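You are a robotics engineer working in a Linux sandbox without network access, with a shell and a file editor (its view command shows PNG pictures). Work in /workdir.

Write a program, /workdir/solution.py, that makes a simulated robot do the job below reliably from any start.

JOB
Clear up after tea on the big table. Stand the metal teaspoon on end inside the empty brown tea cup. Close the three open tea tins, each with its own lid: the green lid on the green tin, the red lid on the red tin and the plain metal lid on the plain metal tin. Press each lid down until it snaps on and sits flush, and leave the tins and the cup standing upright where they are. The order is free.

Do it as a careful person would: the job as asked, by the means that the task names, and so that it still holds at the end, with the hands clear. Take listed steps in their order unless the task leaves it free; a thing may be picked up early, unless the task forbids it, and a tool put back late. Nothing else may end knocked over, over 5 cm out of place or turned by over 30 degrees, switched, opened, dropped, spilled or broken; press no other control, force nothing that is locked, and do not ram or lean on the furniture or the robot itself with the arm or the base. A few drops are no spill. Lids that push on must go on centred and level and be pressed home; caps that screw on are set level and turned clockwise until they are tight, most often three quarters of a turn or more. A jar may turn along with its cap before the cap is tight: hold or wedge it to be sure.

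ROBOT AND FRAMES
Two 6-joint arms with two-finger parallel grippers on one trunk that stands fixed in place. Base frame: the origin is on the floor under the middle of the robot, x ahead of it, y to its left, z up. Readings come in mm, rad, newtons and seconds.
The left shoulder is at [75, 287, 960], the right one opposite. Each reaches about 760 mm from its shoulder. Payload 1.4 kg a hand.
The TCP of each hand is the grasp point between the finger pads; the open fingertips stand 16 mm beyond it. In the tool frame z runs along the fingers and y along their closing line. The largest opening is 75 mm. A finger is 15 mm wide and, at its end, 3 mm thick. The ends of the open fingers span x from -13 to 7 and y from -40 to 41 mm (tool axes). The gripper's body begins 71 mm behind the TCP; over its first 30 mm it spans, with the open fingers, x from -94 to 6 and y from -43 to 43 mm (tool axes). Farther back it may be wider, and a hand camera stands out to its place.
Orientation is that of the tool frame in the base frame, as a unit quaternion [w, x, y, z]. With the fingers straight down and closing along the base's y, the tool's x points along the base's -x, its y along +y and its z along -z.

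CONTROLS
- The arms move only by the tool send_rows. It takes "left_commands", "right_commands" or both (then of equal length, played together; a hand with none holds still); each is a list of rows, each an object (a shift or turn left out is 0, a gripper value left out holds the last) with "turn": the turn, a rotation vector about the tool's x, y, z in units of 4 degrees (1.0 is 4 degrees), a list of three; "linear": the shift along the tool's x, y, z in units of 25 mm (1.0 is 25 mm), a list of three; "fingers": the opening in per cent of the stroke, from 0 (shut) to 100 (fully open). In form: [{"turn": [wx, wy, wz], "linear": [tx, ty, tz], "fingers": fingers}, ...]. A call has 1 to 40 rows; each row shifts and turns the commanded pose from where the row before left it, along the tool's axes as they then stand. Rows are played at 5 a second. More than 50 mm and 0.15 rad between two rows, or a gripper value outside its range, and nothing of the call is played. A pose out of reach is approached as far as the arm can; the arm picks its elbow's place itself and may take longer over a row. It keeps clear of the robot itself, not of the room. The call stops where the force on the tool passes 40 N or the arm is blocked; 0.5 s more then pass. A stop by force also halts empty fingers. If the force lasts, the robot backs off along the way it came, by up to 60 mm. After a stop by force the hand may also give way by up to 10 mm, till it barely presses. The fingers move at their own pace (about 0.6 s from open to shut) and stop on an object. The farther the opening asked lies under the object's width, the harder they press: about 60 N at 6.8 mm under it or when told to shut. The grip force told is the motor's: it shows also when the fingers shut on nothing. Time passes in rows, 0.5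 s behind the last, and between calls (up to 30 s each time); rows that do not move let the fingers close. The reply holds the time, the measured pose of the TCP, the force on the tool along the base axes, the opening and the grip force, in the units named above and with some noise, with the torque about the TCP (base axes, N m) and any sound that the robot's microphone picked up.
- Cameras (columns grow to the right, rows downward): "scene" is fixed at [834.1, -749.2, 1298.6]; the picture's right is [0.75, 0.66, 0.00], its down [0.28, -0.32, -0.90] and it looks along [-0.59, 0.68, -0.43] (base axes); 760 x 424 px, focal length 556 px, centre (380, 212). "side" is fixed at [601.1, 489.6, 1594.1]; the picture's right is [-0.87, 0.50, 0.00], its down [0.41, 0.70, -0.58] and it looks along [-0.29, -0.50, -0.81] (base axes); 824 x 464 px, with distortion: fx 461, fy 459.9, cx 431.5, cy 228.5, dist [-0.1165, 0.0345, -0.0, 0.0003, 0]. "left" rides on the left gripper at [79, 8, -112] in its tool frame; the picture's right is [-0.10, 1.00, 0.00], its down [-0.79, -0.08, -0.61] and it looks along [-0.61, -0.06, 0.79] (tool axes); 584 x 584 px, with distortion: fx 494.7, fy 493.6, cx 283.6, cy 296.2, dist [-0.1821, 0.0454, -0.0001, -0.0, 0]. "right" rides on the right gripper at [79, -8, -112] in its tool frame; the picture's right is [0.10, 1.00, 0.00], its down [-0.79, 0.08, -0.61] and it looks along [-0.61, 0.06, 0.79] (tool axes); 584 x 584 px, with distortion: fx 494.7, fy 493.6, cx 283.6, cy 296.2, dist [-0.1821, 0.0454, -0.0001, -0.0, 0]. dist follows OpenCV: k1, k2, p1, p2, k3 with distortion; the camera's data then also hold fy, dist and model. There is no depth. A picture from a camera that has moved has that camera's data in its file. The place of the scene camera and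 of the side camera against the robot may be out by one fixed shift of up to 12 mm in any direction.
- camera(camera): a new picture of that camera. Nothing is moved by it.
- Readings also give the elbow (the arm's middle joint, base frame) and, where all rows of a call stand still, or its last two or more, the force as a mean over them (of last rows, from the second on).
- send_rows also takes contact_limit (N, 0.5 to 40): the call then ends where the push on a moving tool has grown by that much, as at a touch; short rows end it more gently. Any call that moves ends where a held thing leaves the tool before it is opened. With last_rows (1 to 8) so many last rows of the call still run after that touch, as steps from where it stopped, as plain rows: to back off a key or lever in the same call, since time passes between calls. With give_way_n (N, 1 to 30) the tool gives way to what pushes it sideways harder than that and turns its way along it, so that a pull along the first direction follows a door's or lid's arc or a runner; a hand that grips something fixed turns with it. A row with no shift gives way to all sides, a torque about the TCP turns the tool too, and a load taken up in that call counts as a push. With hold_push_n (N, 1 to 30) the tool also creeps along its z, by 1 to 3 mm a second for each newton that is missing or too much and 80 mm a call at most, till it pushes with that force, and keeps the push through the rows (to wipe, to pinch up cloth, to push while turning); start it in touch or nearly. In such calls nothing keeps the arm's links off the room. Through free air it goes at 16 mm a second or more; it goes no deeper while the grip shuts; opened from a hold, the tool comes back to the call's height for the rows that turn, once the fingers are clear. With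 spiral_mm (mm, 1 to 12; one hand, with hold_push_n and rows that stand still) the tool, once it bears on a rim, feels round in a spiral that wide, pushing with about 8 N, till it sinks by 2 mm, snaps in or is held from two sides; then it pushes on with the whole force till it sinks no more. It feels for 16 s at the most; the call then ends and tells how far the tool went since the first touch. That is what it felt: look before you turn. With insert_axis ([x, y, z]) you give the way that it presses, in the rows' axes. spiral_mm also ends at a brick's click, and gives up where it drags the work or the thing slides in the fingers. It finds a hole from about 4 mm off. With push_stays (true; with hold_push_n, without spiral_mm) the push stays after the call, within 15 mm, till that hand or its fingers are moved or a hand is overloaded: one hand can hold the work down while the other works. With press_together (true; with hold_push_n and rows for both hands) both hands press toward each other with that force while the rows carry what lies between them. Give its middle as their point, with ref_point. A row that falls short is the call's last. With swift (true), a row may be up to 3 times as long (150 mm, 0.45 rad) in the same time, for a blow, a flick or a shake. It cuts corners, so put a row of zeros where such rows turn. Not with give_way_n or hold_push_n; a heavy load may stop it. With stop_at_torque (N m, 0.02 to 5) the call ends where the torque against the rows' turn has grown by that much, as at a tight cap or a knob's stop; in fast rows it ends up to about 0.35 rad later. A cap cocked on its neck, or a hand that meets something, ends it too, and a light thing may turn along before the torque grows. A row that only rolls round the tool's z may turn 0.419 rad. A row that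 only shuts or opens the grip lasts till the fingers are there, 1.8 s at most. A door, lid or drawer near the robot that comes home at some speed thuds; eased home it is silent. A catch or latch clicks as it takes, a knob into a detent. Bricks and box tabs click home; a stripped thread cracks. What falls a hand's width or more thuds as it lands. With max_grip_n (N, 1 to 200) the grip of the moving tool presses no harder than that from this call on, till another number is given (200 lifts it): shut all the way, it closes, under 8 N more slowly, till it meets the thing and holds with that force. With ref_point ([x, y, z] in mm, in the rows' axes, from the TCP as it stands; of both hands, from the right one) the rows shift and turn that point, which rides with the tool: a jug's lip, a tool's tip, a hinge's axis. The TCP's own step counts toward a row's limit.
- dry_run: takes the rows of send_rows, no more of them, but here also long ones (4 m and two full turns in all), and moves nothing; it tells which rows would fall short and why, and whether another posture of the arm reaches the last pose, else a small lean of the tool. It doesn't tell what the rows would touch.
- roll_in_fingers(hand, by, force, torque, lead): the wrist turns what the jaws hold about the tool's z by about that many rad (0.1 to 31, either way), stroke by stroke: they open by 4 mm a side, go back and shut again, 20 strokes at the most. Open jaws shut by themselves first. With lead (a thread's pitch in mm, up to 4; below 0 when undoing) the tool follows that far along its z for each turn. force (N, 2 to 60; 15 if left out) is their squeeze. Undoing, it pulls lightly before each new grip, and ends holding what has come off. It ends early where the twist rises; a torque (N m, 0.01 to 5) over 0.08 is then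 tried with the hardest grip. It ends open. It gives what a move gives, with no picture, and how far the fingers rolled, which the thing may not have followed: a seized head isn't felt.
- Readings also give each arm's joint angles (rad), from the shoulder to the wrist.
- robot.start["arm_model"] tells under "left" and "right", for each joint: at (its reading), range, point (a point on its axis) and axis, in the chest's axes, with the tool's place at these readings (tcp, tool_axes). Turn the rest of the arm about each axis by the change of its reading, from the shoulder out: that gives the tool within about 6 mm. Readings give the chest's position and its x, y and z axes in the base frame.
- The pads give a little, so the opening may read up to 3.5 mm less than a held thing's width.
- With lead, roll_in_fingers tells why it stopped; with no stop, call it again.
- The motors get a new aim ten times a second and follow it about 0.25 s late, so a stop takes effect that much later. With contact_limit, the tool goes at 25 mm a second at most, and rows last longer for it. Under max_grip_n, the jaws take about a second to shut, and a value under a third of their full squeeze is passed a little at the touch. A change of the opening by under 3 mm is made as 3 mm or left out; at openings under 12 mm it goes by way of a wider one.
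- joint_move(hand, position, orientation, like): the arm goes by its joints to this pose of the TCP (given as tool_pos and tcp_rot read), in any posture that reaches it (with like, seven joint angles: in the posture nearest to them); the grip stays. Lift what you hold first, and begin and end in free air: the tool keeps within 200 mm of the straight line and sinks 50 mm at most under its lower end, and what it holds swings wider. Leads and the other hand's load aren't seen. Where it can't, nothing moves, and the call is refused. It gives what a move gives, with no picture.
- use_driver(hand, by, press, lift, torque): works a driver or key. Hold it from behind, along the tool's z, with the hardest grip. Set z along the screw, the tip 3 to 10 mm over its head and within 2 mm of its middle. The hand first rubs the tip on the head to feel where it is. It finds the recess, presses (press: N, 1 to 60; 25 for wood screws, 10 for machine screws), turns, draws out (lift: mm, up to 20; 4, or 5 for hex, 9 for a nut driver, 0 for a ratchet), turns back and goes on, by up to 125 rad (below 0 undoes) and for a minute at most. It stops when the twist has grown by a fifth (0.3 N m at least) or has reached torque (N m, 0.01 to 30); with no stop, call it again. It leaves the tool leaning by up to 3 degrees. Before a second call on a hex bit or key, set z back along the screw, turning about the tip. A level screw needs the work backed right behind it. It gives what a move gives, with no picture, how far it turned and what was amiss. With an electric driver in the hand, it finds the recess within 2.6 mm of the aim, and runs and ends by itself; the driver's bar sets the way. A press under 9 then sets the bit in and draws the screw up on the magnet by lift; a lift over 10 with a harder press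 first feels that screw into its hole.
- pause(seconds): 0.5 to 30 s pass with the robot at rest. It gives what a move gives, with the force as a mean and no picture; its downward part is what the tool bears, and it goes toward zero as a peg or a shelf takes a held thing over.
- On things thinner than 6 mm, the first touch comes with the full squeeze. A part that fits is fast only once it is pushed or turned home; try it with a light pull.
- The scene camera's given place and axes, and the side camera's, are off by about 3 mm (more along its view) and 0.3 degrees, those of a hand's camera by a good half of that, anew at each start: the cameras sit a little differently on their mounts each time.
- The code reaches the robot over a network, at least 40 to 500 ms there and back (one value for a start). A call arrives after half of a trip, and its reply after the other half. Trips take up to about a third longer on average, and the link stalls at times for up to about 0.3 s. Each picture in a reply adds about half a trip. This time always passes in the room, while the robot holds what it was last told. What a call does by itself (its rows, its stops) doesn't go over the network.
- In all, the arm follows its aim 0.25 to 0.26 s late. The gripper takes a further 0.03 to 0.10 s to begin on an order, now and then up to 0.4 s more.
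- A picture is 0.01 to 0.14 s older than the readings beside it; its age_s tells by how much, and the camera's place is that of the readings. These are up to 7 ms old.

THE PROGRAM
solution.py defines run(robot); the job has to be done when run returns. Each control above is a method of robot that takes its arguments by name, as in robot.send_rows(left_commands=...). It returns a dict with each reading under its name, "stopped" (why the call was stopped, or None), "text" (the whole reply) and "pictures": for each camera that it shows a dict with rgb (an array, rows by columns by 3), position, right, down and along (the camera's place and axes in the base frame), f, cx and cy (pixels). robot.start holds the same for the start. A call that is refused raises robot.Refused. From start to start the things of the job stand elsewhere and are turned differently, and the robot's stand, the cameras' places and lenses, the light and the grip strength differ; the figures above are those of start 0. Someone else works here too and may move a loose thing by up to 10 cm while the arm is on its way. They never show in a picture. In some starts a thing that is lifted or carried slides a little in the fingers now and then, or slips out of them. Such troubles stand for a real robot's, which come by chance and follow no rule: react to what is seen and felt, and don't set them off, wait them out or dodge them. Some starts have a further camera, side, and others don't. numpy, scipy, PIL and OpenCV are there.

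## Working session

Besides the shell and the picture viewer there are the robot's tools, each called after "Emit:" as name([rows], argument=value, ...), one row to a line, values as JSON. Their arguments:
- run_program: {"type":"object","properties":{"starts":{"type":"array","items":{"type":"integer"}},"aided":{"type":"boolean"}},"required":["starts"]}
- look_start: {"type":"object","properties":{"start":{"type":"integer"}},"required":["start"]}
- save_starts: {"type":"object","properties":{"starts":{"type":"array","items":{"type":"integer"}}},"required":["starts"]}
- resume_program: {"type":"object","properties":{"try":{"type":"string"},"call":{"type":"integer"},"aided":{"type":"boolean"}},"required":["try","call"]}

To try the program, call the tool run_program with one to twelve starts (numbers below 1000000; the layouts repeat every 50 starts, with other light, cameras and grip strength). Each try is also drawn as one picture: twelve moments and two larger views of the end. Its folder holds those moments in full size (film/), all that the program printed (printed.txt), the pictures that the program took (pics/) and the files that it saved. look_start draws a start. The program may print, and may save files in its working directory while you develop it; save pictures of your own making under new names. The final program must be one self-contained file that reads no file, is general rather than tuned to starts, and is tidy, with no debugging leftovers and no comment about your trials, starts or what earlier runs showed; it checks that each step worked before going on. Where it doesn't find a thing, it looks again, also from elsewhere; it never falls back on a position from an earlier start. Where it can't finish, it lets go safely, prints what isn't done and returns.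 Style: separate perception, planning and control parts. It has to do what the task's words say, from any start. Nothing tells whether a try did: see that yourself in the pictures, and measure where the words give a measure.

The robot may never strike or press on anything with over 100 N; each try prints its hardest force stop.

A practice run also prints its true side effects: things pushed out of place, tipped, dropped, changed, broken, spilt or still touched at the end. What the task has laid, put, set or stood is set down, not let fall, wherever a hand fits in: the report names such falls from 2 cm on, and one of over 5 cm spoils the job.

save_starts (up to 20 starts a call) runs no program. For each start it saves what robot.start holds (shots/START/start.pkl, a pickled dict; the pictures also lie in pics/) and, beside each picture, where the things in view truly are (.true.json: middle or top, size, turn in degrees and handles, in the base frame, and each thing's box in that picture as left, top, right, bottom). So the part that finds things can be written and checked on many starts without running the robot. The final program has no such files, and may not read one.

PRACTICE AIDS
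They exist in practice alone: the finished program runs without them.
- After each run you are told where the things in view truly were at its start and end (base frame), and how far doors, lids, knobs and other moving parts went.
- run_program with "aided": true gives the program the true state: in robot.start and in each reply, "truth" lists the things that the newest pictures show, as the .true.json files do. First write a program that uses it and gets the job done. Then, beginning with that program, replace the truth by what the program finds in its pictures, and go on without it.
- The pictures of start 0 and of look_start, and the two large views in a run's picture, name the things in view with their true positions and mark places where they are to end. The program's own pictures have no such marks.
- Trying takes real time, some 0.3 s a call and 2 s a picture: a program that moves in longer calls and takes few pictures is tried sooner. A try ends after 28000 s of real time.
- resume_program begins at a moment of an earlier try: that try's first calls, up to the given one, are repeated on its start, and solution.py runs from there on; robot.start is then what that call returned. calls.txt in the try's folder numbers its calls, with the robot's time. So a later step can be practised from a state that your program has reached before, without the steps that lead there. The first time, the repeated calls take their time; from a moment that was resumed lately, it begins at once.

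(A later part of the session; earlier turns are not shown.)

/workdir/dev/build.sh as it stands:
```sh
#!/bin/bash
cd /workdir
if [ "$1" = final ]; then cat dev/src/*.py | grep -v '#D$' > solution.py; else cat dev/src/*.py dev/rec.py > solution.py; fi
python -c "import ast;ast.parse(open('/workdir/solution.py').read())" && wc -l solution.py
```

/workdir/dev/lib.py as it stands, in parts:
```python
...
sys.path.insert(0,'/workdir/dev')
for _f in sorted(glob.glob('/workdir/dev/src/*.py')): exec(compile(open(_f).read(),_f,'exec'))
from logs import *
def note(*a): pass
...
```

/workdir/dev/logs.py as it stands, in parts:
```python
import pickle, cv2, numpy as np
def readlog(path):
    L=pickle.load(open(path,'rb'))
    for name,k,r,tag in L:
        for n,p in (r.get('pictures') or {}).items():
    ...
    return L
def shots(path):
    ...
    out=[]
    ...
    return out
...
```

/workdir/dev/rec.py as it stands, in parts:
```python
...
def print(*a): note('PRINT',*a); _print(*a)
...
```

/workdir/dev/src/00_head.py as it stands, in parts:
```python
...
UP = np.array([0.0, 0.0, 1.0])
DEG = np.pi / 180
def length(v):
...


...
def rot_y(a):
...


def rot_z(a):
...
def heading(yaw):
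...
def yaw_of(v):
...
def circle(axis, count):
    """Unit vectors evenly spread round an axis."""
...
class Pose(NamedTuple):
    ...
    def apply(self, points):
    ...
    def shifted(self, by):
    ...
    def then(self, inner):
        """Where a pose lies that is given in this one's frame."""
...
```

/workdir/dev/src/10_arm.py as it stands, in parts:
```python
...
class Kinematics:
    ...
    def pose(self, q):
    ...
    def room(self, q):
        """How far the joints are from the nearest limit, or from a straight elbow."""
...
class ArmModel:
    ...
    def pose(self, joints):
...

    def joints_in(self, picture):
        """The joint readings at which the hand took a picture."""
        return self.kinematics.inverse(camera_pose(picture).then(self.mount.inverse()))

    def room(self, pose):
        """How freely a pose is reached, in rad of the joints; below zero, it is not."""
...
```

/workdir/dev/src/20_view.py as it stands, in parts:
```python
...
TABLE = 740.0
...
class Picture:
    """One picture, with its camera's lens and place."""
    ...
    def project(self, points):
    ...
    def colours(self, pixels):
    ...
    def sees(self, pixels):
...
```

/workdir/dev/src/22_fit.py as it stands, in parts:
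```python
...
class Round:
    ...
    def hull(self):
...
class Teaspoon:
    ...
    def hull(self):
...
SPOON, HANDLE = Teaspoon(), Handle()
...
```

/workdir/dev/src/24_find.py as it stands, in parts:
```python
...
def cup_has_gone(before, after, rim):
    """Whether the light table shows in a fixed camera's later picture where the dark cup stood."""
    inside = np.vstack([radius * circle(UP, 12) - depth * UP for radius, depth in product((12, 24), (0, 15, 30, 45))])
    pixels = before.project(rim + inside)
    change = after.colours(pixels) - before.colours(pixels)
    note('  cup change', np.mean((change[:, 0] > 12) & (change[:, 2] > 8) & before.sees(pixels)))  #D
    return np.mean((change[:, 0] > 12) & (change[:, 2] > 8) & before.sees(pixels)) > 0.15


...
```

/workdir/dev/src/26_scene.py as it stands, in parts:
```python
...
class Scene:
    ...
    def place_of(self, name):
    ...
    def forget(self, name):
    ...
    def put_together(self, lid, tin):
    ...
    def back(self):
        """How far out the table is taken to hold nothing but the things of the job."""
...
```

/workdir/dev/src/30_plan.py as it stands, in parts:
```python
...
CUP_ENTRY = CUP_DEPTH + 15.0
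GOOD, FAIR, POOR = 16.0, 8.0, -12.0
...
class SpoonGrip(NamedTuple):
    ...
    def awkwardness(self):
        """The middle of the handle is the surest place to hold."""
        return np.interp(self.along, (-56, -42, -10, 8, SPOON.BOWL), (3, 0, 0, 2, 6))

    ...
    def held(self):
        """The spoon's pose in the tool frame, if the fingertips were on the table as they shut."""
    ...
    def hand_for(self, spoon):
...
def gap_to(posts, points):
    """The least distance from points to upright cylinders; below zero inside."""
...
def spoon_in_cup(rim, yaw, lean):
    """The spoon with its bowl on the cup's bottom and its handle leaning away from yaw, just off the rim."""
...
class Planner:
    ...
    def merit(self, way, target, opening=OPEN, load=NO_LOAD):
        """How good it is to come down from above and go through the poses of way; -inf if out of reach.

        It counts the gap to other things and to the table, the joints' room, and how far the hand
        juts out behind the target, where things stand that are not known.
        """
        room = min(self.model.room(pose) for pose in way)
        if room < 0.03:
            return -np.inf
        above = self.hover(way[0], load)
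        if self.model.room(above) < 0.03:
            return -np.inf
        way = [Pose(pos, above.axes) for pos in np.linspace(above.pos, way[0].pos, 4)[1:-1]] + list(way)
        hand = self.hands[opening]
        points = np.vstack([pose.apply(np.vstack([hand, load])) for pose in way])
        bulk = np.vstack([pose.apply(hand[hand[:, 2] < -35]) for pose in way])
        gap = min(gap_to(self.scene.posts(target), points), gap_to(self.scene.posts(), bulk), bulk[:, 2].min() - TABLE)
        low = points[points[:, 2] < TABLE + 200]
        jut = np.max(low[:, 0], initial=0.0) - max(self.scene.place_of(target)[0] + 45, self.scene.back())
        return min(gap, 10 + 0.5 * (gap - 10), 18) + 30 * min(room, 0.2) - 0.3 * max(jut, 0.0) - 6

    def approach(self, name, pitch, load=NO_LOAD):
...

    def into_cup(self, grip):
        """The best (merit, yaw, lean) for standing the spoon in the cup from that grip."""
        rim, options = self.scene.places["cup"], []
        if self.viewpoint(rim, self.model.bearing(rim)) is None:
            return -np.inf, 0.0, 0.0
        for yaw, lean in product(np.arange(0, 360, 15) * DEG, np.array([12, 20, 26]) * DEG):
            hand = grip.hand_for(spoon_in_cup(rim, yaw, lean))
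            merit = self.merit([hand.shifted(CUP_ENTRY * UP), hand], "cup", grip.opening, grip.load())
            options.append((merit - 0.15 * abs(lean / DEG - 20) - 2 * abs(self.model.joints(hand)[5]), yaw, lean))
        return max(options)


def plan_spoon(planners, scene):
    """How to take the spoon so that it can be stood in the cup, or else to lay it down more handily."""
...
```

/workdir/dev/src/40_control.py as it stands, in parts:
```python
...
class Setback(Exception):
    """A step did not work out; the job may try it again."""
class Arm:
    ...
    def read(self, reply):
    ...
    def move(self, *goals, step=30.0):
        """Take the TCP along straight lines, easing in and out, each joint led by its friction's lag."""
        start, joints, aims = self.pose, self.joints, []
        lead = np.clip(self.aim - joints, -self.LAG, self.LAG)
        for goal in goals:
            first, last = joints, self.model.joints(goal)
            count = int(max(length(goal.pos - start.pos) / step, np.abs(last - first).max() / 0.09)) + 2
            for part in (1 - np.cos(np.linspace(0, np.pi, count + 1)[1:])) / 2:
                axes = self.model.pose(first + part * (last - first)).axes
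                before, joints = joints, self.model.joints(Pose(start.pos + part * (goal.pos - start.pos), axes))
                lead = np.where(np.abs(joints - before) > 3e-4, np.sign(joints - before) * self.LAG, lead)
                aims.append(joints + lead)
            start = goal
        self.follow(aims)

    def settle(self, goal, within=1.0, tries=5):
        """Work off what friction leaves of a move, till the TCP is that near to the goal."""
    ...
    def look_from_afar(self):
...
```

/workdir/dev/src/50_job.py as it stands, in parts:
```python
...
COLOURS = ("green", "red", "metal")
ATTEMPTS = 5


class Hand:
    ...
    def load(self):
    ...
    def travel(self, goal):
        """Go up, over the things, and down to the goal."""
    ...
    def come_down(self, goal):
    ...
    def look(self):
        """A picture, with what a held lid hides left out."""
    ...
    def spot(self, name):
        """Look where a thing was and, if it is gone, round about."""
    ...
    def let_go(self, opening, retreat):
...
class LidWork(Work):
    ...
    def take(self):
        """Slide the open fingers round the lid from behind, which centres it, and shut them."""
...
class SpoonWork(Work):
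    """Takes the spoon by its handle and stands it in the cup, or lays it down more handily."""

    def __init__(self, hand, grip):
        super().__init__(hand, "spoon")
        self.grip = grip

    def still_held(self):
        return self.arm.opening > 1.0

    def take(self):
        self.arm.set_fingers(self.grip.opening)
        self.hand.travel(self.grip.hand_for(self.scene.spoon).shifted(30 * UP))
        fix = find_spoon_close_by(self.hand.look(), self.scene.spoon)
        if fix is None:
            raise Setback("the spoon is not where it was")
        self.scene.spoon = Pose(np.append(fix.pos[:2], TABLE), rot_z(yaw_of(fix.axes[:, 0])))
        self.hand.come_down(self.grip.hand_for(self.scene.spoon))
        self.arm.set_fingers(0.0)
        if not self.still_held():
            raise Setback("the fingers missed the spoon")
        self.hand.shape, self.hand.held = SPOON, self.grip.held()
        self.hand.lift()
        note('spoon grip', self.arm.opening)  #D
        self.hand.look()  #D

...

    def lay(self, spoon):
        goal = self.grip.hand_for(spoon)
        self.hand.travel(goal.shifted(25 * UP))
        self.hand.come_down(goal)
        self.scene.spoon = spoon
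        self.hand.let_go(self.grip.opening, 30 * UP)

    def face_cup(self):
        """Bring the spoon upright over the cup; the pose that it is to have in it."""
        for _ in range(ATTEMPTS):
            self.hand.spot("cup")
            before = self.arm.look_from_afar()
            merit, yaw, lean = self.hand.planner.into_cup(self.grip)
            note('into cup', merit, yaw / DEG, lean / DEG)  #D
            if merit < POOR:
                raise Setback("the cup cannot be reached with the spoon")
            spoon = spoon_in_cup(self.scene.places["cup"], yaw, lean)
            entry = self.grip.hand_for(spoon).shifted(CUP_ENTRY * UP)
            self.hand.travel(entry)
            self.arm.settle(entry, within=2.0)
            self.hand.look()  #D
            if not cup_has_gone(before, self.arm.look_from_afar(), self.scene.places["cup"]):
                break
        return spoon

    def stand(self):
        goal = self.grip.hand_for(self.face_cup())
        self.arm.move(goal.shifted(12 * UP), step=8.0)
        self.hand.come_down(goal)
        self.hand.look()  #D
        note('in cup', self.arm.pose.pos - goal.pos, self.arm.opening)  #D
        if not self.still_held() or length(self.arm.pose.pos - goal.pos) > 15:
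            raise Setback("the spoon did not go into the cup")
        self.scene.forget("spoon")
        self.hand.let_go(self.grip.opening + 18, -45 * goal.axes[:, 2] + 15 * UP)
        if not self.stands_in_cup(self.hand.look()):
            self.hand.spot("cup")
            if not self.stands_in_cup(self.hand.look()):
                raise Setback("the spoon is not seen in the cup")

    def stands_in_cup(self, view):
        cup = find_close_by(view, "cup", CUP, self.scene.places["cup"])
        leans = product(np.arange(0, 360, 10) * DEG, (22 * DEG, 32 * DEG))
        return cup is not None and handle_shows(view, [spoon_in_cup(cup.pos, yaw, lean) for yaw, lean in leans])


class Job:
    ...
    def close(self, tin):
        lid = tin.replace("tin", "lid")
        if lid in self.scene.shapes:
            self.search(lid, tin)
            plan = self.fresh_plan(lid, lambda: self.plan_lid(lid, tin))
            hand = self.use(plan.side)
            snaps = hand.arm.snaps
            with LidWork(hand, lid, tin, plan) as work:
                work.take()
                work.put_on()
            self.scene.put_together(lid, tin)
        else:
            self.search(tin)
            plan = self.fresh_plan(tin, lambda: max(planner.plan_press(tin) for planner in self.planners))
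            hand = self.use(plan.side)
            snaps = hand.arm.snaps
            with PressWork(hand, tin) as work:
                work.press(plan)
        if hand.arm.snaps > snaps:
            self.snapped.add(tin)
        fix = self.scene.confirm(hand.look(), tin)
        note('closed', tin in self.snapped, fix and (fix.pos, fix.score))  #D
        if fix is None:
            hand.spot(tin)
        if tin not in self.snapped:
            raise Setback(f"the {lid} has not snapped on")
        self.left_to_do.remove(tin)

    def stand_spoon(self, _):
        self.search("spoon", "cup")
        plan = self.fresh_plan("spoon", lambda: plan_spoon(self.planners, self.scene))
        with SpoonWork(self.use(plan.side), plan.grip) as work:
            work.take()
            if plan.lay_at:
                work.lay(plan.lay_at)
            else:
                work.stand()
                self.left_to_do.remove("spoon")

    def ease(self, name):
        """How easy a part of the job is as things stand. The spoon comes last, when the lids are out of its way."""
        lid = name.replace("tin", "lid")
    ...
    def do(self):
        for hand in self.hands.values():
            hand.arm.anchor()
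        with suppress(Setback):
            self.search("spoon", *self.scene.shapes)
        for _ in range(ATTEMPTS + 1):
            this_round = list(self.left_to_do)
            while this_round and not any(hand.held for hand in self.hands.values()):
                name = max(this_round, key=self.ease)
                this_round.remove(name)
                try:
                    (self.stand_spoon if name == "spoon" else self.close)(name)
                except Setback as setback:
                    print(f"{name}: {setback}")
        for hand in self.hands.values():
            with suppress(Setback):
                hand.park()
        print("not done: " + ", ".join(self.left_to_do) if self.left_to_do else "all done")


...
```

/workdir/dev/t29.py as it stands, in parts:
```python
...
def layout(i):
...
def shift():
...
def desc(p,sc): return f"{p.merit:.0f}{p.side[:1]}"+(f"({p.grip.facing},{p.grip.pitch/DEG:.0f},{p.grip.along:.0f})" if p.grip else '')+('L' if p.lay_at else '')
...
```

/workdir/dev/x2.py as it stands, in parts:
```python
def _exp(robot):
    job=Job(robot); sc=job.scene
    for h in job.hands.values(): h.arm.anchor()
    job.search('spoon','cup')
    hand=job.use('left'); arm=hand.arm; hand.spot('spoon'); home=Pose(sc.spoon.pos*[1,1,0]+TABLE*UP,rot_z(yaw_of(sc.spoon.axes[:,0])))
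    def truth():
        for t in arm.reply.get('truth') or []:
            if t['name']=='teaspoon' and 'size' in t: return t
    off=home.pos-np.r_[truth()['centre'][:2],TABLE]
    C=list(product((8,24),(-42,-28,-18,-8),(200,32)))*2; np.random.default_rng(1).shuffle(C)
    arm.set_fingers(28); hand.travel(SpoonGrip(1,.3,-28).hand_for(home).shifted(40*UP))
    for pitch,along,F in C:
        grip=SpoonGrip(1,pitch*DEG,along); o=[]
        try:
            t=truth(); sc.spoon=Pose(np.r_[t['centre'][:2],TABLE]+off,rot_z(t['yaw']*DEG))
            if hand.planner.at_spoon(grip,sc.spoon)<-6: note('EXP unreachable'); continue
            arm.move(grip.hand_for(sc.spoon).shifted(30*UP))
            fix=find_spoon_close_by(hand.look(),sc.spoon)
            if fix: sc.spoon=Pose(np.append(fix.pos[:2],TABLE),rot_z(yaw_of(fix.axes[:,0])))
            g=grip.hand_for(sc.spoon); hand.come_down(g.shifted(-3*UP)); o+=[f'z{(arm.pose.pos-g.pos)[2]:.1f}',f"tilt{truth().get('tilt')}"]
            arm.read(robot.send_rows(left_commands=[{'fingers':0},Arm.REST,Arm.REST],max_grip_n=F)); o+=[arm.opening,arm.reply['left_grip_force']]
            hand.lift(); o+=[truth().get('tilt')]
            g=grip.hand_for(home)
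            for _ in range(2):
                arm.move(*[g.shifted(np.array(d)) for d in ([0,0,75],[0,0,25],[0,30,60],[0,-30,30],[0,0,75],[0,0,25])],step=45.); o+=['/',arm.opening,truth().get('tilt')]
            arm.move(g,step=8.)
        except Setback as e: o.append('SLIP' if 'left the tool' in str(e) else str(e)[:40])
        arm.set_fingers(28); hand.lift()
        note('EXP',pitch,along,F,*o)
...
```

```bash
cd /workdir && bash dev/build.sh && ls runs | tail -30 | tr '\n' ' '; echo; for r in runs/014*; do echo $r $(grep -h "plan spoon\|into cup" $r/notes.txt | sed 's/SpoonGrip//; s/facing=//; s/pitch=//; s/along=//; s/\[[0-9]*\] //; s/\([0-9]\.[0-9][0-9]\)[0-9]*/\1/g' | tr '\n' ' ' | cut -c1-260); done; cat > dev/t40.py <<'E'
exec(open('/workdir/dev/t29.py').read().split("if __name__")[0])
for i in range(30):
    sc,P=layout(i)
    lx=np.array([sc.places[c+' lid'][0] for c in ('green','red','metal')])
    print(i,'lids x',lx.round(),'spoon',sc.spoon.pos[:2].round(),round(yaw_of(sc.spoon.axes[:,0])/DEG),'cup',sc.places['cup'][:2].round(),'tins',[tuple(sc.places[c+' tin'][:2].round().astype(int).tolist()) for c in ('green','red','metal')])
E
python dev/t40.py
```

```text
1606 solution.py
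011_start5 011_start6 012_start5 013_start11 013_start2 013_start4 013_start5 013_start6 013_start7 014_start10 014_start11 014_start12 014_start13 014_start14 014_start15 014_start16 014_start17 014_start18 014_start19 014_start8 014_start9 015_start12 015_start13 016_start12 016_start13 017_start13 017_start18 017_start26 018_start12 018_start13 
runs/014_start10 plan spoon left 10.79 ((1, -0.27, -28.0), (array([336.3, 60.7, 740. ]), -120.00)) plan spoon left 13.77 ((1, 0.13, -42.0), None) into cup 13.82 105.00 26.00
runs/014_start11 plan spoon right 9.70 ((-1, 0.55, -10.0), (array([465.9, -30.4, 739.9]), -90.00)) plan spoon left 12.75 ((1, 0.55, -28.0), None) into cup 12.77 105.00 20.00
runs/014_start12 plan spoon right 11.24 ((-1, 0.41, -10.0), (array([426.6, 115.2, 739.9]), -90.00)) plan spoon left 14.30 ((1, 0.13, -42.0), None) plan spoon left 14.30 ((1, 0.13, -42.0), None) plan spoon left 8.49 ((1, 0.55, -42.0), None) into cup 15.49 90.00 20.00
runs/014_start13 plan spoon left 15.50 ((1, 0.27, -42.0), None) into cup 15.52 90.00 20.00
runs/014_start14 plan spoon left 14.48 ((1, 0.41, -28.0), None) into cup 14.49 120.00 20.00
runs/014_start15 plan spoon left 15.12 ((1, 0.27, -42.0), None) into cup 15.12 105.00 20.00
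runs/014_start16 plan spoon right 12.18 ((-1, 0.27, -10.0), (array([433.8, -35.8, 740.1]), -90.00)) plan spoon left 15.19 ((1, 0.41, -28.0), None) plan spoon left 15.20 ((1, 0.41, -28.0), None) into cup 15.19 105.00 20.00
runs/014_start17 plan spoon right 12.61 ((1, 0.27, -28.0), (array([413.5, 9.4, 740.1]), 59.99)) plan spoon left 15.61 ((1, 0.41, -28.0), None) into cup 15.60 270.00 20.00
runs/014_start18 plan spoon left 14.54 ((1, 0.41, -28.0), None) into cup 14.55 105.00 20.00
runs/014_start19 plan spoon left 12.22 ((-1, 0.13, -10.0), (array([459.4, 114.4, 740.1]), 59.99)) plan spoon left 15.19 ((1, 0.27, -42.0), None) into cup 15.18 255.00 20.00
runs/014_start8 plan spoon left 12.21 ((-1, -0.27, -42.0), (array([378.1, 51.5, 740.1]), -90.00)) plan spoon left 15.29 ((1, 0.27, -42.0), None) plan spoon left 15.31 ((1, 0.27, -42.0), None) into cup 15.33 105.00 20.00
runs/014_start9 plan spoon left 15.78 ((1, 0.41, -28.0), None) into cup 15.76 270.00 20.00
0 lids x [400. 400. 390.] spoon [438. -45.] 91 cup [484. 301.] tins [(542, -261), (521, 68), (540, -119)]
1 lids x [400. 400. 390.] spoon [381.  53.] -177 cup [543. 284.] tins [(538, -208), (540, 76), (539, -68)]
2 lids x [350. 350. 340.] spoon [357. -44.] -63 cup [369. 215.] tins [(450, -358), (498, -1), (492, -110)]
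3 lids x [400. 400. 390.] spoon [429. -31.] 178 cup [397. 216.] tins [(521, -322), (511, 82), (497, -134)]
4 lids x [400. 400. 390.] spoon [486. -49.] -6 cup [526. 316.] tins [(534, -262), (518, 164), (537, -131)]
5 lids x [350. 350. 340.] spoon [321. -32.] -116 cup [480. 282.] tins [(465, -278), (479, 66), (439, -88)]
6 lids x [400. 400. 390.] spoon [353.   4.] -74 cup [463. 242.] tins [(542, -231), (523, 117), (546, -30)]
7 lids x [400. 400. 390.] spoon [387.  96.] -159 cup [444. 352.] tins [(530, -171), (492, 238), (552, -14)]
8 lids x [400. 400. 390.] spoon [376.  53.] 84 cup [475. 334.] tins [(502, -144), (520, 200), (542, 17)]
9 lids x [350. 350. 340.] spoon [304.  54.] -69 cup [436. 298.] tins [(449, -151), (454, 91), (447, -34)]
10 lids x [350. 350. 340.] spoon [344.  56.] -130 cup [460. 244.] tins [(468, -257), (482, 118), (470, 14)]
11 lids x [450. 450. 440.] spoon [468. -30.] 179 cup [556. 189.] tins [(574, -349), (579, 68), (557, -116)]
12 lids x [450. 450. 440.] spoon [430. 108.] -166 cup [447. 285.] tins [(579, -144), (571, 159), (535, -22)]
13 lids x [400. 400. 390.] spoon [377.  14.] -5 cup [487. 245.] tins [(558, -209), (533, 86), (539, -72)]
14 lids x [400. 400. 390.] spoon [378.  72.] 14 cup [563. 375.] tins [(511, -169), (520, 168), (505, -63)]
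15 lids x [400. 400. 390.] spoon [375.  68.] -36 cup [505. 290.] tins [(539, -239), (533, 171), (536, 9)]
16 lids x [450. 450. 440.] spoon [437. -33.] 178 cup [541. 343.] tins [(584, -182), (589, 99), (584, -65)]
17 lids x [400. 400. 390.] spoon [387.   5.] 111 cup [447. 311.] tins [(519, -248), (530, 79), (507, -74)]
18 lids x [400. 400. 390.] spoon [388. -20.] 4 cup [522. 244.] tins [(504, -198), (523, 121), (526, -64)]
19 lids x [450. 450. 440.] spoon [432. -34.] 91 cup [531. 259.] tins [(580, -225), (545, 13), (582, -101)]
20 lids x [400. 400. 390.] spoon [430.  19.] -97 cup [513. 359.] tins [(526, -254), (538, 73), (530, -62)]
21 lids x [400. 400. 390.] spoon [374.  -2.] -126 cup [471. 264.] tins [(518, -296), (498, 92), (535, -48)]
22 lids x [350. 350. 340.] spoon [333.  18.] 119 cup [477. 270.] tins [(497, -267), (443, 114), (456, -33)]
23 lids x [400. 400. 390.] spoon [398. -44.] 113 cup [501.  86.] tins [(526, -220), (530, -13), (526, -104)]
24 lids x [400. 400. 390.] spoon [392.  37.] 21 cup [505. 307.] tins [(526, -185), (499, 168), (523, -23)]
25 lids x [400. 400. 390.] spoon [371.  19.] 115 cup [527. 357.] tins [(542, -245), (520, 47), (485, -50)]
26 lids x [400. 400. 390.] spoon [395.   2.] 21 cup [570. 282.] tins [(533, -329), (529, 30), (531, -122)]
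27 lids x [400. 400. 390.] spoon [406. -47.] -58 cup [509. 299.] tins [(559, -251), (519, 69), (520, -85)]
28 lids x [400. 400. 390.] spoon [379. -33.] -176 cup [418. 215.] tins [(499, -245), (537, 50), (504, -121)]
29 lids x [400. 400. 390.] spoon [439. -18.] -164 cup [457. 223.] tins [(536, -314), (531, 75), (503, -128)]
```

```bash
cd /workdir && cat dev/sh.py | head -30; cat dev/tr.py | head -30; for r in runs/014_start13 runs/014_start14 runs/014_start9; do grep -n "spoon grip\|into cup\|in cup" $r/notes.txt; done
```

```text
import sys
sys.path.insert(0,'/workdir/dev')
from logs import *
# usage: sh.py out cols size run:first:last ...
out,cols,size=sys.argv[1],int(sys.argv[2]),int(sys.argv[3]); I=[]
for a in sys.argv[4:]:
    run,f,l=a.split(':'); L=readlog(f'/workdir/runs/{run}/log.pkl')
    for i,(name,k,r,tag) in enumerate(L):
        if int(f)<=i<=int(l) and name=='camera':
            for n,p in r['pictures'].items():
                im=np.ascontiguousarray(p['rgb']); cv2.putText(im,f'{run[-8:]} {i} {n}',(5,30),0,1,(255,255,0),2); I.append(im)
sheet(I,cols,(size,size),out); print(len(I))
exec(open('/workdir/dev/lib.py').read())
run,side,a,b=sys.argv[1],sys.argv[2],int(sys.argv[3]),int(sys.argv[4]); what=sys.argv[5] if len(sys.argv)>5 else 'spoon'
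L=pickle.load(open(f'/workdir/runs/{run}/log.pkl','rb'))
for i in range(a,min(b+1,len(L))):
    n,k,r,_=L[i]; t=true_things(r.get('truth') or []).get(what)
    print(i,n[:4],len(k.get(side+'_commands',[])),r.get('time_s'),r.get(side+'_tool_pos'),r.get(side+'_grip_width'),r.get(side+'_grip_force'),t and (t['centre'],t.get('tilt'),t.get('yaw'),t['foot_top_z']),r.get('heard') or '')
86:[145] spoon grip 7.20
88:[149] into cup 15.52 90.00 20.00
93:[156] in cup [-0.2 -0.1 -0.9] 7.20
88:[143] spoon grip 6.70
90:[147] into cup 14.49 120.00 20.00
95:[153] in cup [-1.1 -1.6 -0.3] 6.70
80:[134] spoon grip 6.70
82:[138] into cup 15.76 270.00 20.00
87:[146] in cup [-0.3 -0.5  1. ] 6.70
```

```bash
cd /workdir && python dev/sh.py /tmp/a.png 4 400 014_start13:145:145 014_start13:149:160 014_start9:134:134 014_start9:139:144
```

```text
7
```

View /tmp/a.png

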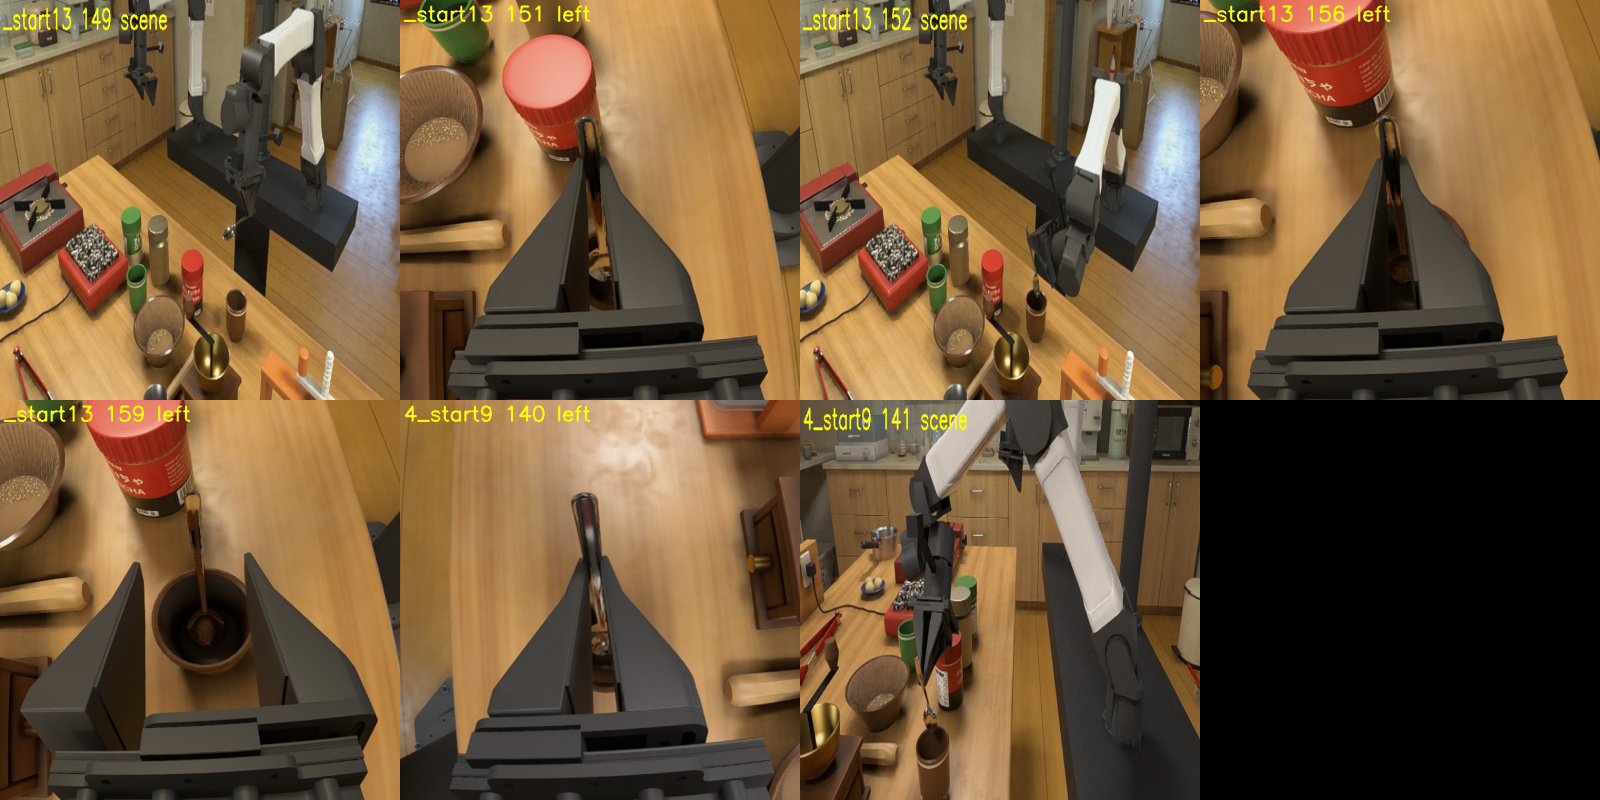

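```bash
cd /workdir && cat > dev/t41.py <<'E'
exec(open('/workdir/dev/t29.py').read().split("if __name__")[0])
def frac(P,rim,shift,depths,rad):
    inside=np.vstack([r*circle(UP,12)-d*UP for r,d in product(rad,depths)])
    a=P.project(rim+inside); b=P.project(rim-shift+inside)
    ch=P.colours(b)-P.colours(a); ok=P.sees(a)
    return np.mean((ch[:,0]>12)&(ch[:,2]>8)&ok)
for depths,rad in (((0,15,30,45),(12,24)),((0,20,40,60,75),(12,24)),((0,20,40,60,75),(12,28))):
  out=[]
  for i in range(30):
    s,T=load(i); sc,_=layout(i); P=Picture(s['pictures']['scene'])
    out.append([frac(P,sc.places['cup'],d*heading(a),depths,rad) for d in (56,90) for a in np.arange(0,360,30)*DEG])
  out=np.array(out); print(depths,rad,[(t,round((out>t).mean(),2)) for t in (.08,.1,.15,.2)],(out>.1).mean(axis=1).round(1))
E
python dev/t41.py; grep -h "cup change" runs/01[34]*/notes.txt | awk '{print $NF}' | tr '\n' ' '
```

```text
(0, 15, 30, 45) (12, 24) [(0.08, np.float64(0.92)), (0.1, np.float64(0.91)), (0.15, np.float64(0.88)), (0.2, np.float64(0.84))] [1.  1.  1.  0.3 1.  1.  0.9 1.  0.8 1.  0.8 0.8 1.  1.  0.9 1.  0.9 1.  0.8 0.9 1.  0.8 1.  0.9 0.8 1.  0.8 0.8 1.  1. ]
(0, 20, 40, 60, 75) (12, 24) [(0.08, np.float64(0.93)), (0.1, np.float64(0.91)), (0.15, np.float64(0.87)), (0.2, np.float64(0.82))] [1.  1.  1.  0.5 1.  1.  0.9 1.  0.9 1.  0.8 0.8 1.  1.  0.8 1.  1.  1.  0.9 1.  1.  0.9 1.  0.8 0.8 1.  0.8 0.9 0.9 1. ]
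(0, 20, 40, 60, 75) (12, 28) [(0.08, np.float64(0.93)), (0.1, np.float64(0.91)), (0.15, np.float64(0.87)), (0.2, np.float64(0.81))] [1.  1.  1.  0.5 1.  1.  0.9 1.  0.9 1.  0.8 0.8 1.  1.  0.8 1.  1.  1.  0.9 1.  1.  0.9 1.  0.8 0.8 1.  0.8 0.9 0.9 1. ]
0.00 0.00 0.00 0.00 0.00 0.00 0.00 0.01 0.00 0.00 0.00 0.00 0.00 0.00 0.00 0.00 0.00 
```

```bash
cd /workdir && cp -r dev/src dev/src_v14 && python - <<'E'
import re
def sub(f,a,b):
    p='/workdir/dev/src/'+f; s=open(p).read(); assert s.count(a)==1,(f,a,s.count(a)); open(p,'w').write(s.replace(a,b))
sub('10_arm.py','''    def joints_in(self, picture):''','''    def between(self, start, goal, part):
        """The pose that part of the way along: the TCP goes straight, the hand turns as the joints do."""
        first, last = self.joints(start), self.joints(goal)
        return Pose(start.pos + part * (goal.pos - start.pos), self.pose(first + part * (last - first)).axes)

    def joints_in(self, picture):''')
sub('40_control.py','''            first, last = joints, self.model.joints(goal)
            count = int(max(length(goal.pos - start.pos) / step, np.abs(last - first).max() / 0.09)) + 2
            for part in (1 - np.cos(np.linspace(0, np.pi, count + 1)[1:])) / 2:
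                axes = self.model.pose(first + part * (last - first)).axes
                before, joints = joints, self.model.joints(Pose(start.pos + part * (goal.pos - start.pos), axes))
''','''            swing = np.abs(self.model.joints(goal) - joints).max()
            count = int(max(length(goal.pos - start.pos) / step, swing / 0.09)) + 2
            for part in (1 - np.cos(np.linspace(0, np.pi, count + 1)[1:])) / 2:
                before, joints = joints, self.model.joints(self.model.between(start, goal, part))
''')
sub('24_find.py','''before.sees(pixels)) > 0.15''','''before.sees(pixels)) > 0.08''')
sub('30_plan.py','''        return np.interp(self.along, (-56, -42, -10, 8, SPOON.BOWL), (3, 0, 0, 2, 6))''',
'''        return np.interp(self.along, (-56, -42, -28, -10, 8, SPOON.BOWL), (7, 2, 0, 0, 2, 6))''')
sub('30_plan.py','''        low = points[points[:, 2] < TABLE + 200]
        jut = np.max(low[:, 0], initial=0.0) - max(self.scene.place_of(target)[0] + 45, self.scene.back())
        return min(gap, 10 + 0.5 * (gap - 10), 18) + 30 * min(room, 0.2) - 0.3 * max(jut, 0.0) - 6
''','''        return min(gap, 10 + 0.5 * (gap - 10), 18) + 30 * min(room, 0.2) - 0.3 * self.jut(points, target) - 6

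    def jut(self, points, target):
        limit = max(self.scene.place_of(target)[0] + 45, self.scene.back())
        return np.max(points[points[:, 2] < TABLE + 200, 0], initial=limit) - limit
''')
sub('30_plan.py','''    def into_cup(self, grip):''','''    def low_way(self, grip, start, goals):
        """The lowest clear way that takes the spoon straight across to one of the goals; empty if there is none."""
        body, posts = np.vstack([self.hands[grip.opening], grip.load()]), self.scene.posts("spoon")
        for rise, goal in product((0, 35, 70), goals):
            way = [start.shifted(rise * UP), goal.shifted(rise * UP)]
            poses = [self.model.between(*way, part) for part in np.linspace(0.05, 1, 14)]
            points = np.vstack([pose.apply(body) for pose in poses])
            if min(map(self.model.room, poses)) > 0.03 and gap_to(posts, points) > 15 and self.jut(points, "spoon") < 20:
                return way
        return []

    def into_cup(self, grip):''')
sub('50_job.py','''        self.grip = grip

    def still_held(self):
        return self.arm.opening > 1.0
''','''        self.grip = grip
        self.in_cup = self.earlier = None

    def still_held(self):
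        return self.arm.opening > 0.5
''')
sub('50_job.py','''        self.hand.come_down(self.grip.hand_for(self.scene.spoon))
''','''        self.hand.come_down(self.grip.hand_for(self.scene.spoon).shifted(-self.SINK * UP))
''')
sub('50_job.py','''or lays it down more handily."""

''','''or lays it down more handily."""

    SINK = 5.0

''')
a=open('/workdir/dev/src/50_job.py').read()
i=a.index('    def lay(self, spoon):'); j=a.index('    def stands_in_cup(self, view):')
new='''    def lay(self, spoon):
        goal = self.grip.hand_for(spoon)
        way = self.hand.planner.low_way(self.grip, self.arm.pose, [goal.shifted(25 * UP)])
        note('lay low', way and way[1].pos - goal.pos)  #D
        if way:
            self.arm.move(*way)
        else:
            self.hand.travel(goal.shifted(25 * UP))
        self.hand.come_down(goal)
        self.scene.spoon = spoon
        self.hand.let_go(self.grip.opening, 30 * UP)

    def find_cup(self):
        """See where the cup stands, and choose the pose that the spoon is to have in it."""
        self.hand.spot("cup")
        self.earlier = self.arm.look_from_afar()
        merit, yaw, lean = self.hand.planner.into_cup(self.grip)
        note('into cup', merit, yaw / DEG, lean / DEG)  #D
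        if merit < POOR:
            raise Setback("the cup cannot be reached with the spoon")
        self.in_cup = spoon_in_cup(self.scene.places["cup"], yaw, lean)

    def cup_has_gone(self):
        return cup_has_gone(self.earlier, self.arm.look_from_afar(), self.scene.places["cup"])

    def swing_round(self):
        """Turn the spoon toward the cup while it is still low, and farther in from the table's edge if there is room."""
        turned = self.grip.hand_for(Pose(self.scene.spoon.pos, rot_z(yaw_of(self.in_cup.axes[:, 0]))))
        goals = [turned.shifted(np.array([x, y, 25.0])) for x, y in product((60, 30, 0, -30), (0, -40, 40))]
        way = self.hand.planner.low_way(self.grip, self.arm.pose, goals)
        note('swing', way and way[1].pos - turned.pos)  #D
        if way:
            self.arm.move(*way)

    def lower_into_cup(self):
        """Bring the spoon upright over the cup and lower it; whether the cup was still there."""
        goal = self.grip.hand_for(self.in_cup)
        self.hand.travel(goal.shifted(CUP_ENTRY * UP))
        self.arm.settle(goal.shifted(CUP_ENTRY * UP), within=2.0)
        self.hand.look()  #D
        if self.cup_has_gone():
            return False
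        self.arm.move(goal.shifted(12 * UP), step=8.0)
        self.hand.come_down(goal)
        self.hand.look()  #D
        note('in cup', self.arm.pose.pos - goal.pos, self.arm.opening)  #D
        if not self.still_held() or length(self.arm.pose.pos - goal.pos) > 15:
            raise Setback("the spoon did not go into the cup")
        return True

    def stand(self):
        self.swing_round()
        for _ in range(ATTEMPTS):
            if self.lower_into_cup():
                break
            self.find_cup()
        else:
            raise Setback("the cup is not where it was")
        self.scene.forget("spoon")
        self.hand.let_go(self.grip.opening + 18, -45 * self.arm.pose.axes[:, 2] + 15 * UP)
        if not self.stands_in_cup(self.hand.look()):
            self.hand.spot("cup")
            if not self.stands_in_cup(self.hand.look()):
                raise Setback("the spoon is not seen in the cup")

'''
open('/workdir/dev/src/50_job.py','w').write(a[:i]+new+a[j:])
sub('50_job.py','''            work.take()
            if plan.lay_at:
                work.lay(plan.lay_at)
            else:
                work.stand()
''','''            if plan.lay_at:
                work.take()
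                work.lay(plan.lay_at)
            else:
                work.find_cup()
                work.take()
                work.stand()
''')
sub('50_job.py','for _ in range(ATTEMPTS + 1):','for _ in range(ROUNDS):')
sub('50_job.py','ATTEMPTS = 5\n','ATTEMPTS = 5\nROUNDS = 9\n')
E
cat > dev/t42.py <<'E'
exec(open('/workdir/dev/t29.py').read().split("if __name__")[0])
def go(sc,P):
    o=[]
    for k in range(2):
        p=plan_spoon(P,sc)
        if p.grip is None: return 'none'
        pl=[q for q in P if q.model.side==p.side][0]; start=p.grip.hand_for(sc.spoon).shifted(25*UP); o.append(desc(p,sc))
        if p.lay_at:
            g=p.grip.hand_for(p.lay_at).shifted(25*UP); w=pl.low_way(p.grip,start,[g]); o.append(f'r{(w[1].pos-g.pos)[2]:.0f}' if w else 'HIGH'); sc.spoon=p.lay_at
        else:
            m,yaw,lean=pl.into_cup(p.grip); turned=p.grip.hand_for(Pose(sc.spoon.pos,rot_z(yaw)))
            w=pl.low_way(p.grip,start,[turned.shifted(np.array([x,y,25.])) for x,y in product((60,30,0,-30),(0,-40,40))])
            o.append(f'{yaw/DEG:.0f}:'+(str((w[1].pos-turned.pos).round().astype(int)).replace(' ','_') if w else 'HIGH')); break
    return ' '.join(o)
for i in range(int(sys.argv[1]),30,2):
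    sc,P=layout(i)
    for c in ('green','red','metal'): sc.put_together(c+' lid',c+' tin')
    s0=sc.spoon; o=[go(sc,P)]
    while len(o)<2:
        sc.spoon=s0.shifted(shift()); pts=sc.spoon.apply(SPOON.hull())
        if gap_to(sc.posts('spoon'),pts)<8 or pts[:,0].min()<270: continue
        o.append(go(sc,P))
    print(i,' | '.join(o),flush=True)
E
(python dev/t42.py 0 > /tmp/o0 & python dev/t42.py 1 > /tmp/o1; wait); sort -n /tmp/o0 /tmp/o1 | sed 's/__*/ /g'
```

```text
0 12r(1,24,-10)L r0 15l(1,16,-42) 105:HIGH | 12l(-1,-8,-10)L r0 15l(1,16,-42) 105:HIGH
1 12r(-1,8,-10)L r0 15l(1,16,-42) 255:[60 40 25] | 8r(-1,32,-10)L HIGH 15l(1,24,-28) 255:[ 0 40 25]
2 16l(1,24,-28) 75:HIGH | 16l(1,24,-28) 75:HIGH
3 13r(-1,32,-10)L r0 16l(1,24,-28) 255:[ 0 40 25] | 11r(-1,16,-10)L r0 14l(1,8,-42) 90:HIGH
4 9l(1,32,-42) 105:HIGH | 15l(1,16,-42) 105:HIGH
5 15l(1,32,-28) 90:HIGH | -10r(-1,24,-28)L r70 11l(1,-16,-10)L r0
6 15l(1,16,-42) 90:HIGH | 15l(1,16,-42) 90:HIGH
7 11l(-1,0,-10)L r0 16l(1,16,-42) 105:HIGH | 13l(-1,16,-10)L r0 16l(1,16,-42) 105:HIGH
8 12l(-1,-16,-28)L r0 15l(1,16,-42) 105:HIGH | 10l(1,0,-42) 105:HIGH
9 16l(1,32,-28) 270:[30 0 25] | 16l(1,32,-28) 270:[ 60 -40 25]
10 11l(1,-16,-28)L r0 14l(1,8,-42) 90:HIGH | 14l(1,8,-42) 90:HIGH
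11 11r(-1,32,-10)L r0 15l(1,24,-28) 90:HIGH | 10l(-1,24,-10)L r0 13l(1,8,-42) 90:HIGH
12 10r(-1,24,-28)L HIGH 13l(1,8,-42) 255:[30 0 25] | 13r(-1,32,-10)L r0 16l(1,32,-28) 270:[30 0 25]
13 15l(1,16,-42) 90:HIGH | 15l(1,16,-42) 90:HIGH
14 15l(1,24,-28) 120:HIGH | 15l(1,24,-28) 120:HIGH
15 15l(1,16,-42) 105:HIGH | 15l(1,16,-42) 105:HIGH
16 12r(-1,16,-10)L r0 15l(1,24,-28) 105:HIGH | 9r(-1,32,-10)L r0 12l(1,16,-28) 105:HIGH
17 13l(-1,24,-10)L r35 16l(1,32,-28) 90:HIGH | 13l(-1,-16,-10)L r70 16l(1,24,-28) 270:[60 0 25]
18 15l(1,32,-28) 90:HIGH | 15l(1,32,-28) 90:HIGH
19 12r(1,-16,-28)L HIGH 15l(1,16,-42) 255:[ 0 0 25] | 1l(1,-16,48)L HIGH 9l(1,0,-42) 255:[ 0 40 25]
20 15l(1,32,-28) 270:[ 0 0 25] | 15l(1,24,-28) 270:[60 0 25]
21 12l(1,-16,-28)L r0 15l(1,24,-28) 90:HIGH | 9l(1,8,-28) 90:HIGH
22 11r(1,24,-10)L r0 14l(1,16,-28) 90:HIGH | 5r(1,-16,8)L HIGH 15l(1,32,-28) 90:HIGH
23 10r(1,-16,-28)L r0 13l(1,24,-28) 90:HIGH | 10l(-1,0,-10)L r0 13l(1,24,-28) 90:HIGH
24 15l(1,16,-42) 105:HIGH | 13l(1,24,-28) 105:HIGH
25 11l(-1,24,-10)L r0 15l(1,24,-28) 105:HIGH | -4r(1,-16,8)L HIGH 12l(1,32,-28) 105:HIGH
26 15l(1,16,-42) 255:[ 0 0 25] | 15l(1,16,-42) 255:[ 0 0 25]
27 15l(1,16,-42) 255:[ 0 40 25] | 15l(1,16,-42) 255:[ 0 0 25]
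28 13r(-1,16,-10)L r0 16l(1,24,-28) 255:[30 0 25] | 5r(-1,32,-10)L HIGH 16l(1,32,-28) 75:HIGH
29 13r(-1,32,-10)L r0 16l(1,24,-28) 255:[ 0 0 25] | 10l(1,0,-42) 90:HIGH
```

```bash
cd /workdir && python - <<'E'
def sub(f,a,b):
    p='/workdir/dev/src/'+f; s=open(p).read(); assert s.count(a)==1,(f,a,s.count(a)); open(p,'w').write(s.replace(a,b))
sub('30_plan.py','''            points = np.vstack([pose.apply(body) for pose in poses])
            if min(map(self.model.room, poses)) > 0.03 and gap_to(posts, points) > 15 and self.jut(points, "spoon") < 20:
                return way
        return []
''','''            points = np.vstack([pose.apply(body) for pose in poses])
            if min(map(self.model.room, poses)) > 0.03 and self.jut(points, "spoon") < 20 \\
                    and min(gap_to(posts, points), points[:, 2].min() - TABLE) > 14:
                return way
        return []

    def swing(self, grip, start, yaw):
        """A low way that turns the spoon to yaw and, where there is room, upright and farther onto the table."""
        spoons = [Pose(self.scene.spoon.pos + [x, y, 25 + SPOON.TIP * np.sin(tilt)], rot_z(yaw) @ rot_y(tilt))
                  for x, tilt, y in product((60, 30, 0, -30), np.array([70, 35, 0]) * DEG, (0, -40, 40))]
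        return self.low_way(grip, start, [grip.hand_for(spoon) for spoon in spoons])
''')
a=open('/workdir/dev/src/50_job.py').read()
i=a.index('    def swing_round(self):'); j=a.index('    def lower_into_cup(self):')
open('/workdir/dev/src/50_job.py','w').write(a[:i]+a[j:])
sub('50_job.py','''        self.swing_round()
''','''        way = self.hand.planner.swing(self.grip, self.arm.pose, yaw_of(self.in_cup.axes[:, 0]))
        note('swing', way and way[1].pos - self.arm.pose.pos)  #D
        self.arm.move(*way)
''')
sub('50_job.py','''        way = self.hand.planner.low_way(self.grip, self.arm.pose, [goal.shifted(25 * UP)])
        note('lay low', way and way[1].pos - goal.pos)  #D
        if way:
            self.arm.move(*way)
        else:
            self.hand.travel(goal.shifted(25 * UP))
''','''        way = self.hand.planner.low_way(self.grip, self.arm.pose, [goal.shifted(25 * UP)])
        note('lay low', way and way[1].pos - goal.pos)  #D
        if way:
            self.arm.move(*way)
        else:
            self.hand.travel(goal.shifted(25 * UP))
''')
s=open('/workdir/dev/t42.py').read()
s=s.replace("w=pl.low_way(p.grip,start,[turned.shifted(np.array([x,y,25.])) for x,y in product((60,30,0,-30),(0,-40,40))])","t0=time.time(); w=pl.swing(p.grip,start,yaw); o.append(f'{time.time()-t0:.1f}s')").replace("(w[1].pos-turned.pos).round().astype(int)","(w[1].then(p.grip.held()).pos-sc.spoon.pos).round().astype(int)")
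open('/workdir/dev/t42.py','w').write(s)
E
(python dev/t42.py 0 > /tmp/o0 & python dev/t42.py 1 > /tmp/o1; wait); sort -n /tmp/o0 /tmp/o1 | sed 's/__*/ /g; s/[-0-9]*[lr]([^)]*)//g'
```

```text
0 L r0  0.3s 105:HIGH | L r0  0.3s 105:HIGH
1 L r0  0.0s 255:[60 0 65] | L HIGH  0.1s 255:[ 0 0 65]
2  0.1s 75:[ 0 0 91] |  0.3s 75:HIGH
3 L r0  0.0s 255:[30 40 65] | L r0  0.3s 90:HIGH
4  0.3s 105:HIGH |  0.3s 105:HIGH
5  0.3s 90:HIGH | L r70 L r0
6  0.1s 90:[ 60 40 126] |  0.0s 90:[60 40 91]
7 L r0  0.3s 105:HIGH | L r0  0.3s 105:HIGH
8 L r0  0.3s 105:HIGH |  0.0s 105:[60 40 65]
9  0.0s 270:[60 0 65] |  0.0s 270:[60 40 91]
10 L r0  0.3s 90:HIGH |  0.1s 90:[-30 0 91]
11 L r0  0.3s 90:HIGH | L r0  0.3s 90:[ 0 40 161]
12 L HIGH  0.0s 255:[60 40 65] | L r0  0.0s 270:[60 40 65]
13  0.0s 90:[60 40 91] |  0.3s 90:HIGH
14  0.3s 120:HIGH |  0.3s 120:HIGH
15  0.3s 105:HIGH |  0.3s 105:HIGH
16 L r0  0.3s 105:HIGH | L r0  0.3s 105:HIGH
17 L r35  0.1s 90:[ 30 40 126] | L r35  0.0s 270:[60 0 65]
18  0.0s 90:[30 40 91] |  0.3s 90:HIGH
19 L HIGH  0.1s 255:[ 0 0 25] | L HIGH  0.1s 255:[ 0 40 65]
20  0.1s 270:[30 40 65] |  0.0s 270:[60 40 65]
21 L r0  0.1s 90:[ 30 40 126] |  0.3s 90:HIGH
22 L r0  0.2s 90:[ 0 40 126] | L HIGH  0.3s 90:HIGH
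23 L r0  0.3s 90:HIGH | L r0  0.3s 90:HIGH
24  0.3s 105:HIGH |  0.1s 105:[-30 40 91]
25 L r0  0.3s 105:HIGH | L HIGH  0.3s 105:HIGH
26  0.1s 255:[30 40 65] |  0.1s 255:[ 0 0 25]
27  0.1s 255:[ 0 40 65] |  0.0s 255:[30 0 65]
28 L r0  0.0s 255:[60 40 65] | L HIGH  0.3s 75:HIGH
29 L r0  0.0s 255:[30 40 65] |  0.3s 90:HIGH
```

```bash
cd /workdir && cat > dev/t43.py <<'E'
exec(open('/workdir/dev/t29.py').read().split("if __name__")[0])
for i in (15,14):
    sc,P=layout(i)
    for c in ('green','red','metal'): sc.put_together(c+' lid',c+' tin')
    p=plan_spoon(P,sc); pl=P[0]; g=p.grip; start=g.hand_for(sc.spoon).shifted(25*UP); m,yaw,lean=pl.into_cup(g)
    print(i,desc(p,sc),np.degrees(pl.model.joints(start)).round(),np.degrees(pl.model.joints(g.hand_for(spoon_in_cup(sc.places['cup'],yaw,lean)))).round())
    body=np.vstack([pl.hands[g.opening],g.load()])
    for x,tilt,y in product((30,-30),(70,35,0),(0,)):
        goal=g.hand_for(Pose(sc.spoon.pos+[x,y,25+70*np.sin(tilt*DEG)],rot_z(yaw)@rot_y(tilt*DEG)))
        poses=[pl.model.between(start,goal,t) for t in np.linspace(.05,1,14)]; pts=np.vstack([q.apply(body) for q in poses])
        print(x,tilt,np.degrees(pl.model.joints(goal)).round(),round(min(map(pl.model.room,poses)),2),round(pl.jut(pts,'spoon')),round(gap_to(sc.posts('spoon'),pts)),round(pts[:,2].min()-TABLE))
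print(np.degrees(pl.model.kinematics.limits).round().tolist())
E
python dev/t43.py
```

```text
15 15l(1,16,-42) [-36.  26. 106.  31.  -0.  -0.] [ 16.  49.  75.  58.  54. -88.]
30 70 [ -14.   22.  121.    3.   45. -133.] -0.27 0 45 24
30 35 [ -27.   26.   96.   44.   14. -133.] -0.27 0 42 28
30 0 [ -38.   54.   56.   82.  -10. -144.] -0.45 0 32 15
-30 70 [ -17.   13.  136.   -5.   43. -137.] -0.33 0 63 24
-30 35 [ -32.   17.  111.   39.   13. -138.] -0.36 0 61 28
-30 0 [ -43.   44.   75.   75.   -8. -149.] -0.54 0 60 14
14 15l(1,24,-28) [-43.  29. 102.  35. -20. -55.] [  23.   56.   59.   58.   46. -100.]
30 70 [ -19.   16.  128.   -2.   28. -149.] -0.54 0 52 22
30 35 [ -29.   26.   95.   49.    6. -150.] -0.55 0 50 28
30 0 [ -37.   62.   42.   98.   -9. -158.] -0.7 0 -33 21
-30 70 [ -24.    6.  142.   -8.   25. -153.] -0.61 0 64 22
-30 35 [ -34.   17.  109.   45.    5. -155.] -0.64 0 63 28
-30 0 [ -41.   51.   65.   88.   -7. -163.] -0.78 0 19 20
[[-173.0, 148.0], [-88.0, 118.0], [-12.0, 161.0], [-74.0, 102.0], [-88.0, 88.0], [-118.0, 118.0]]
```

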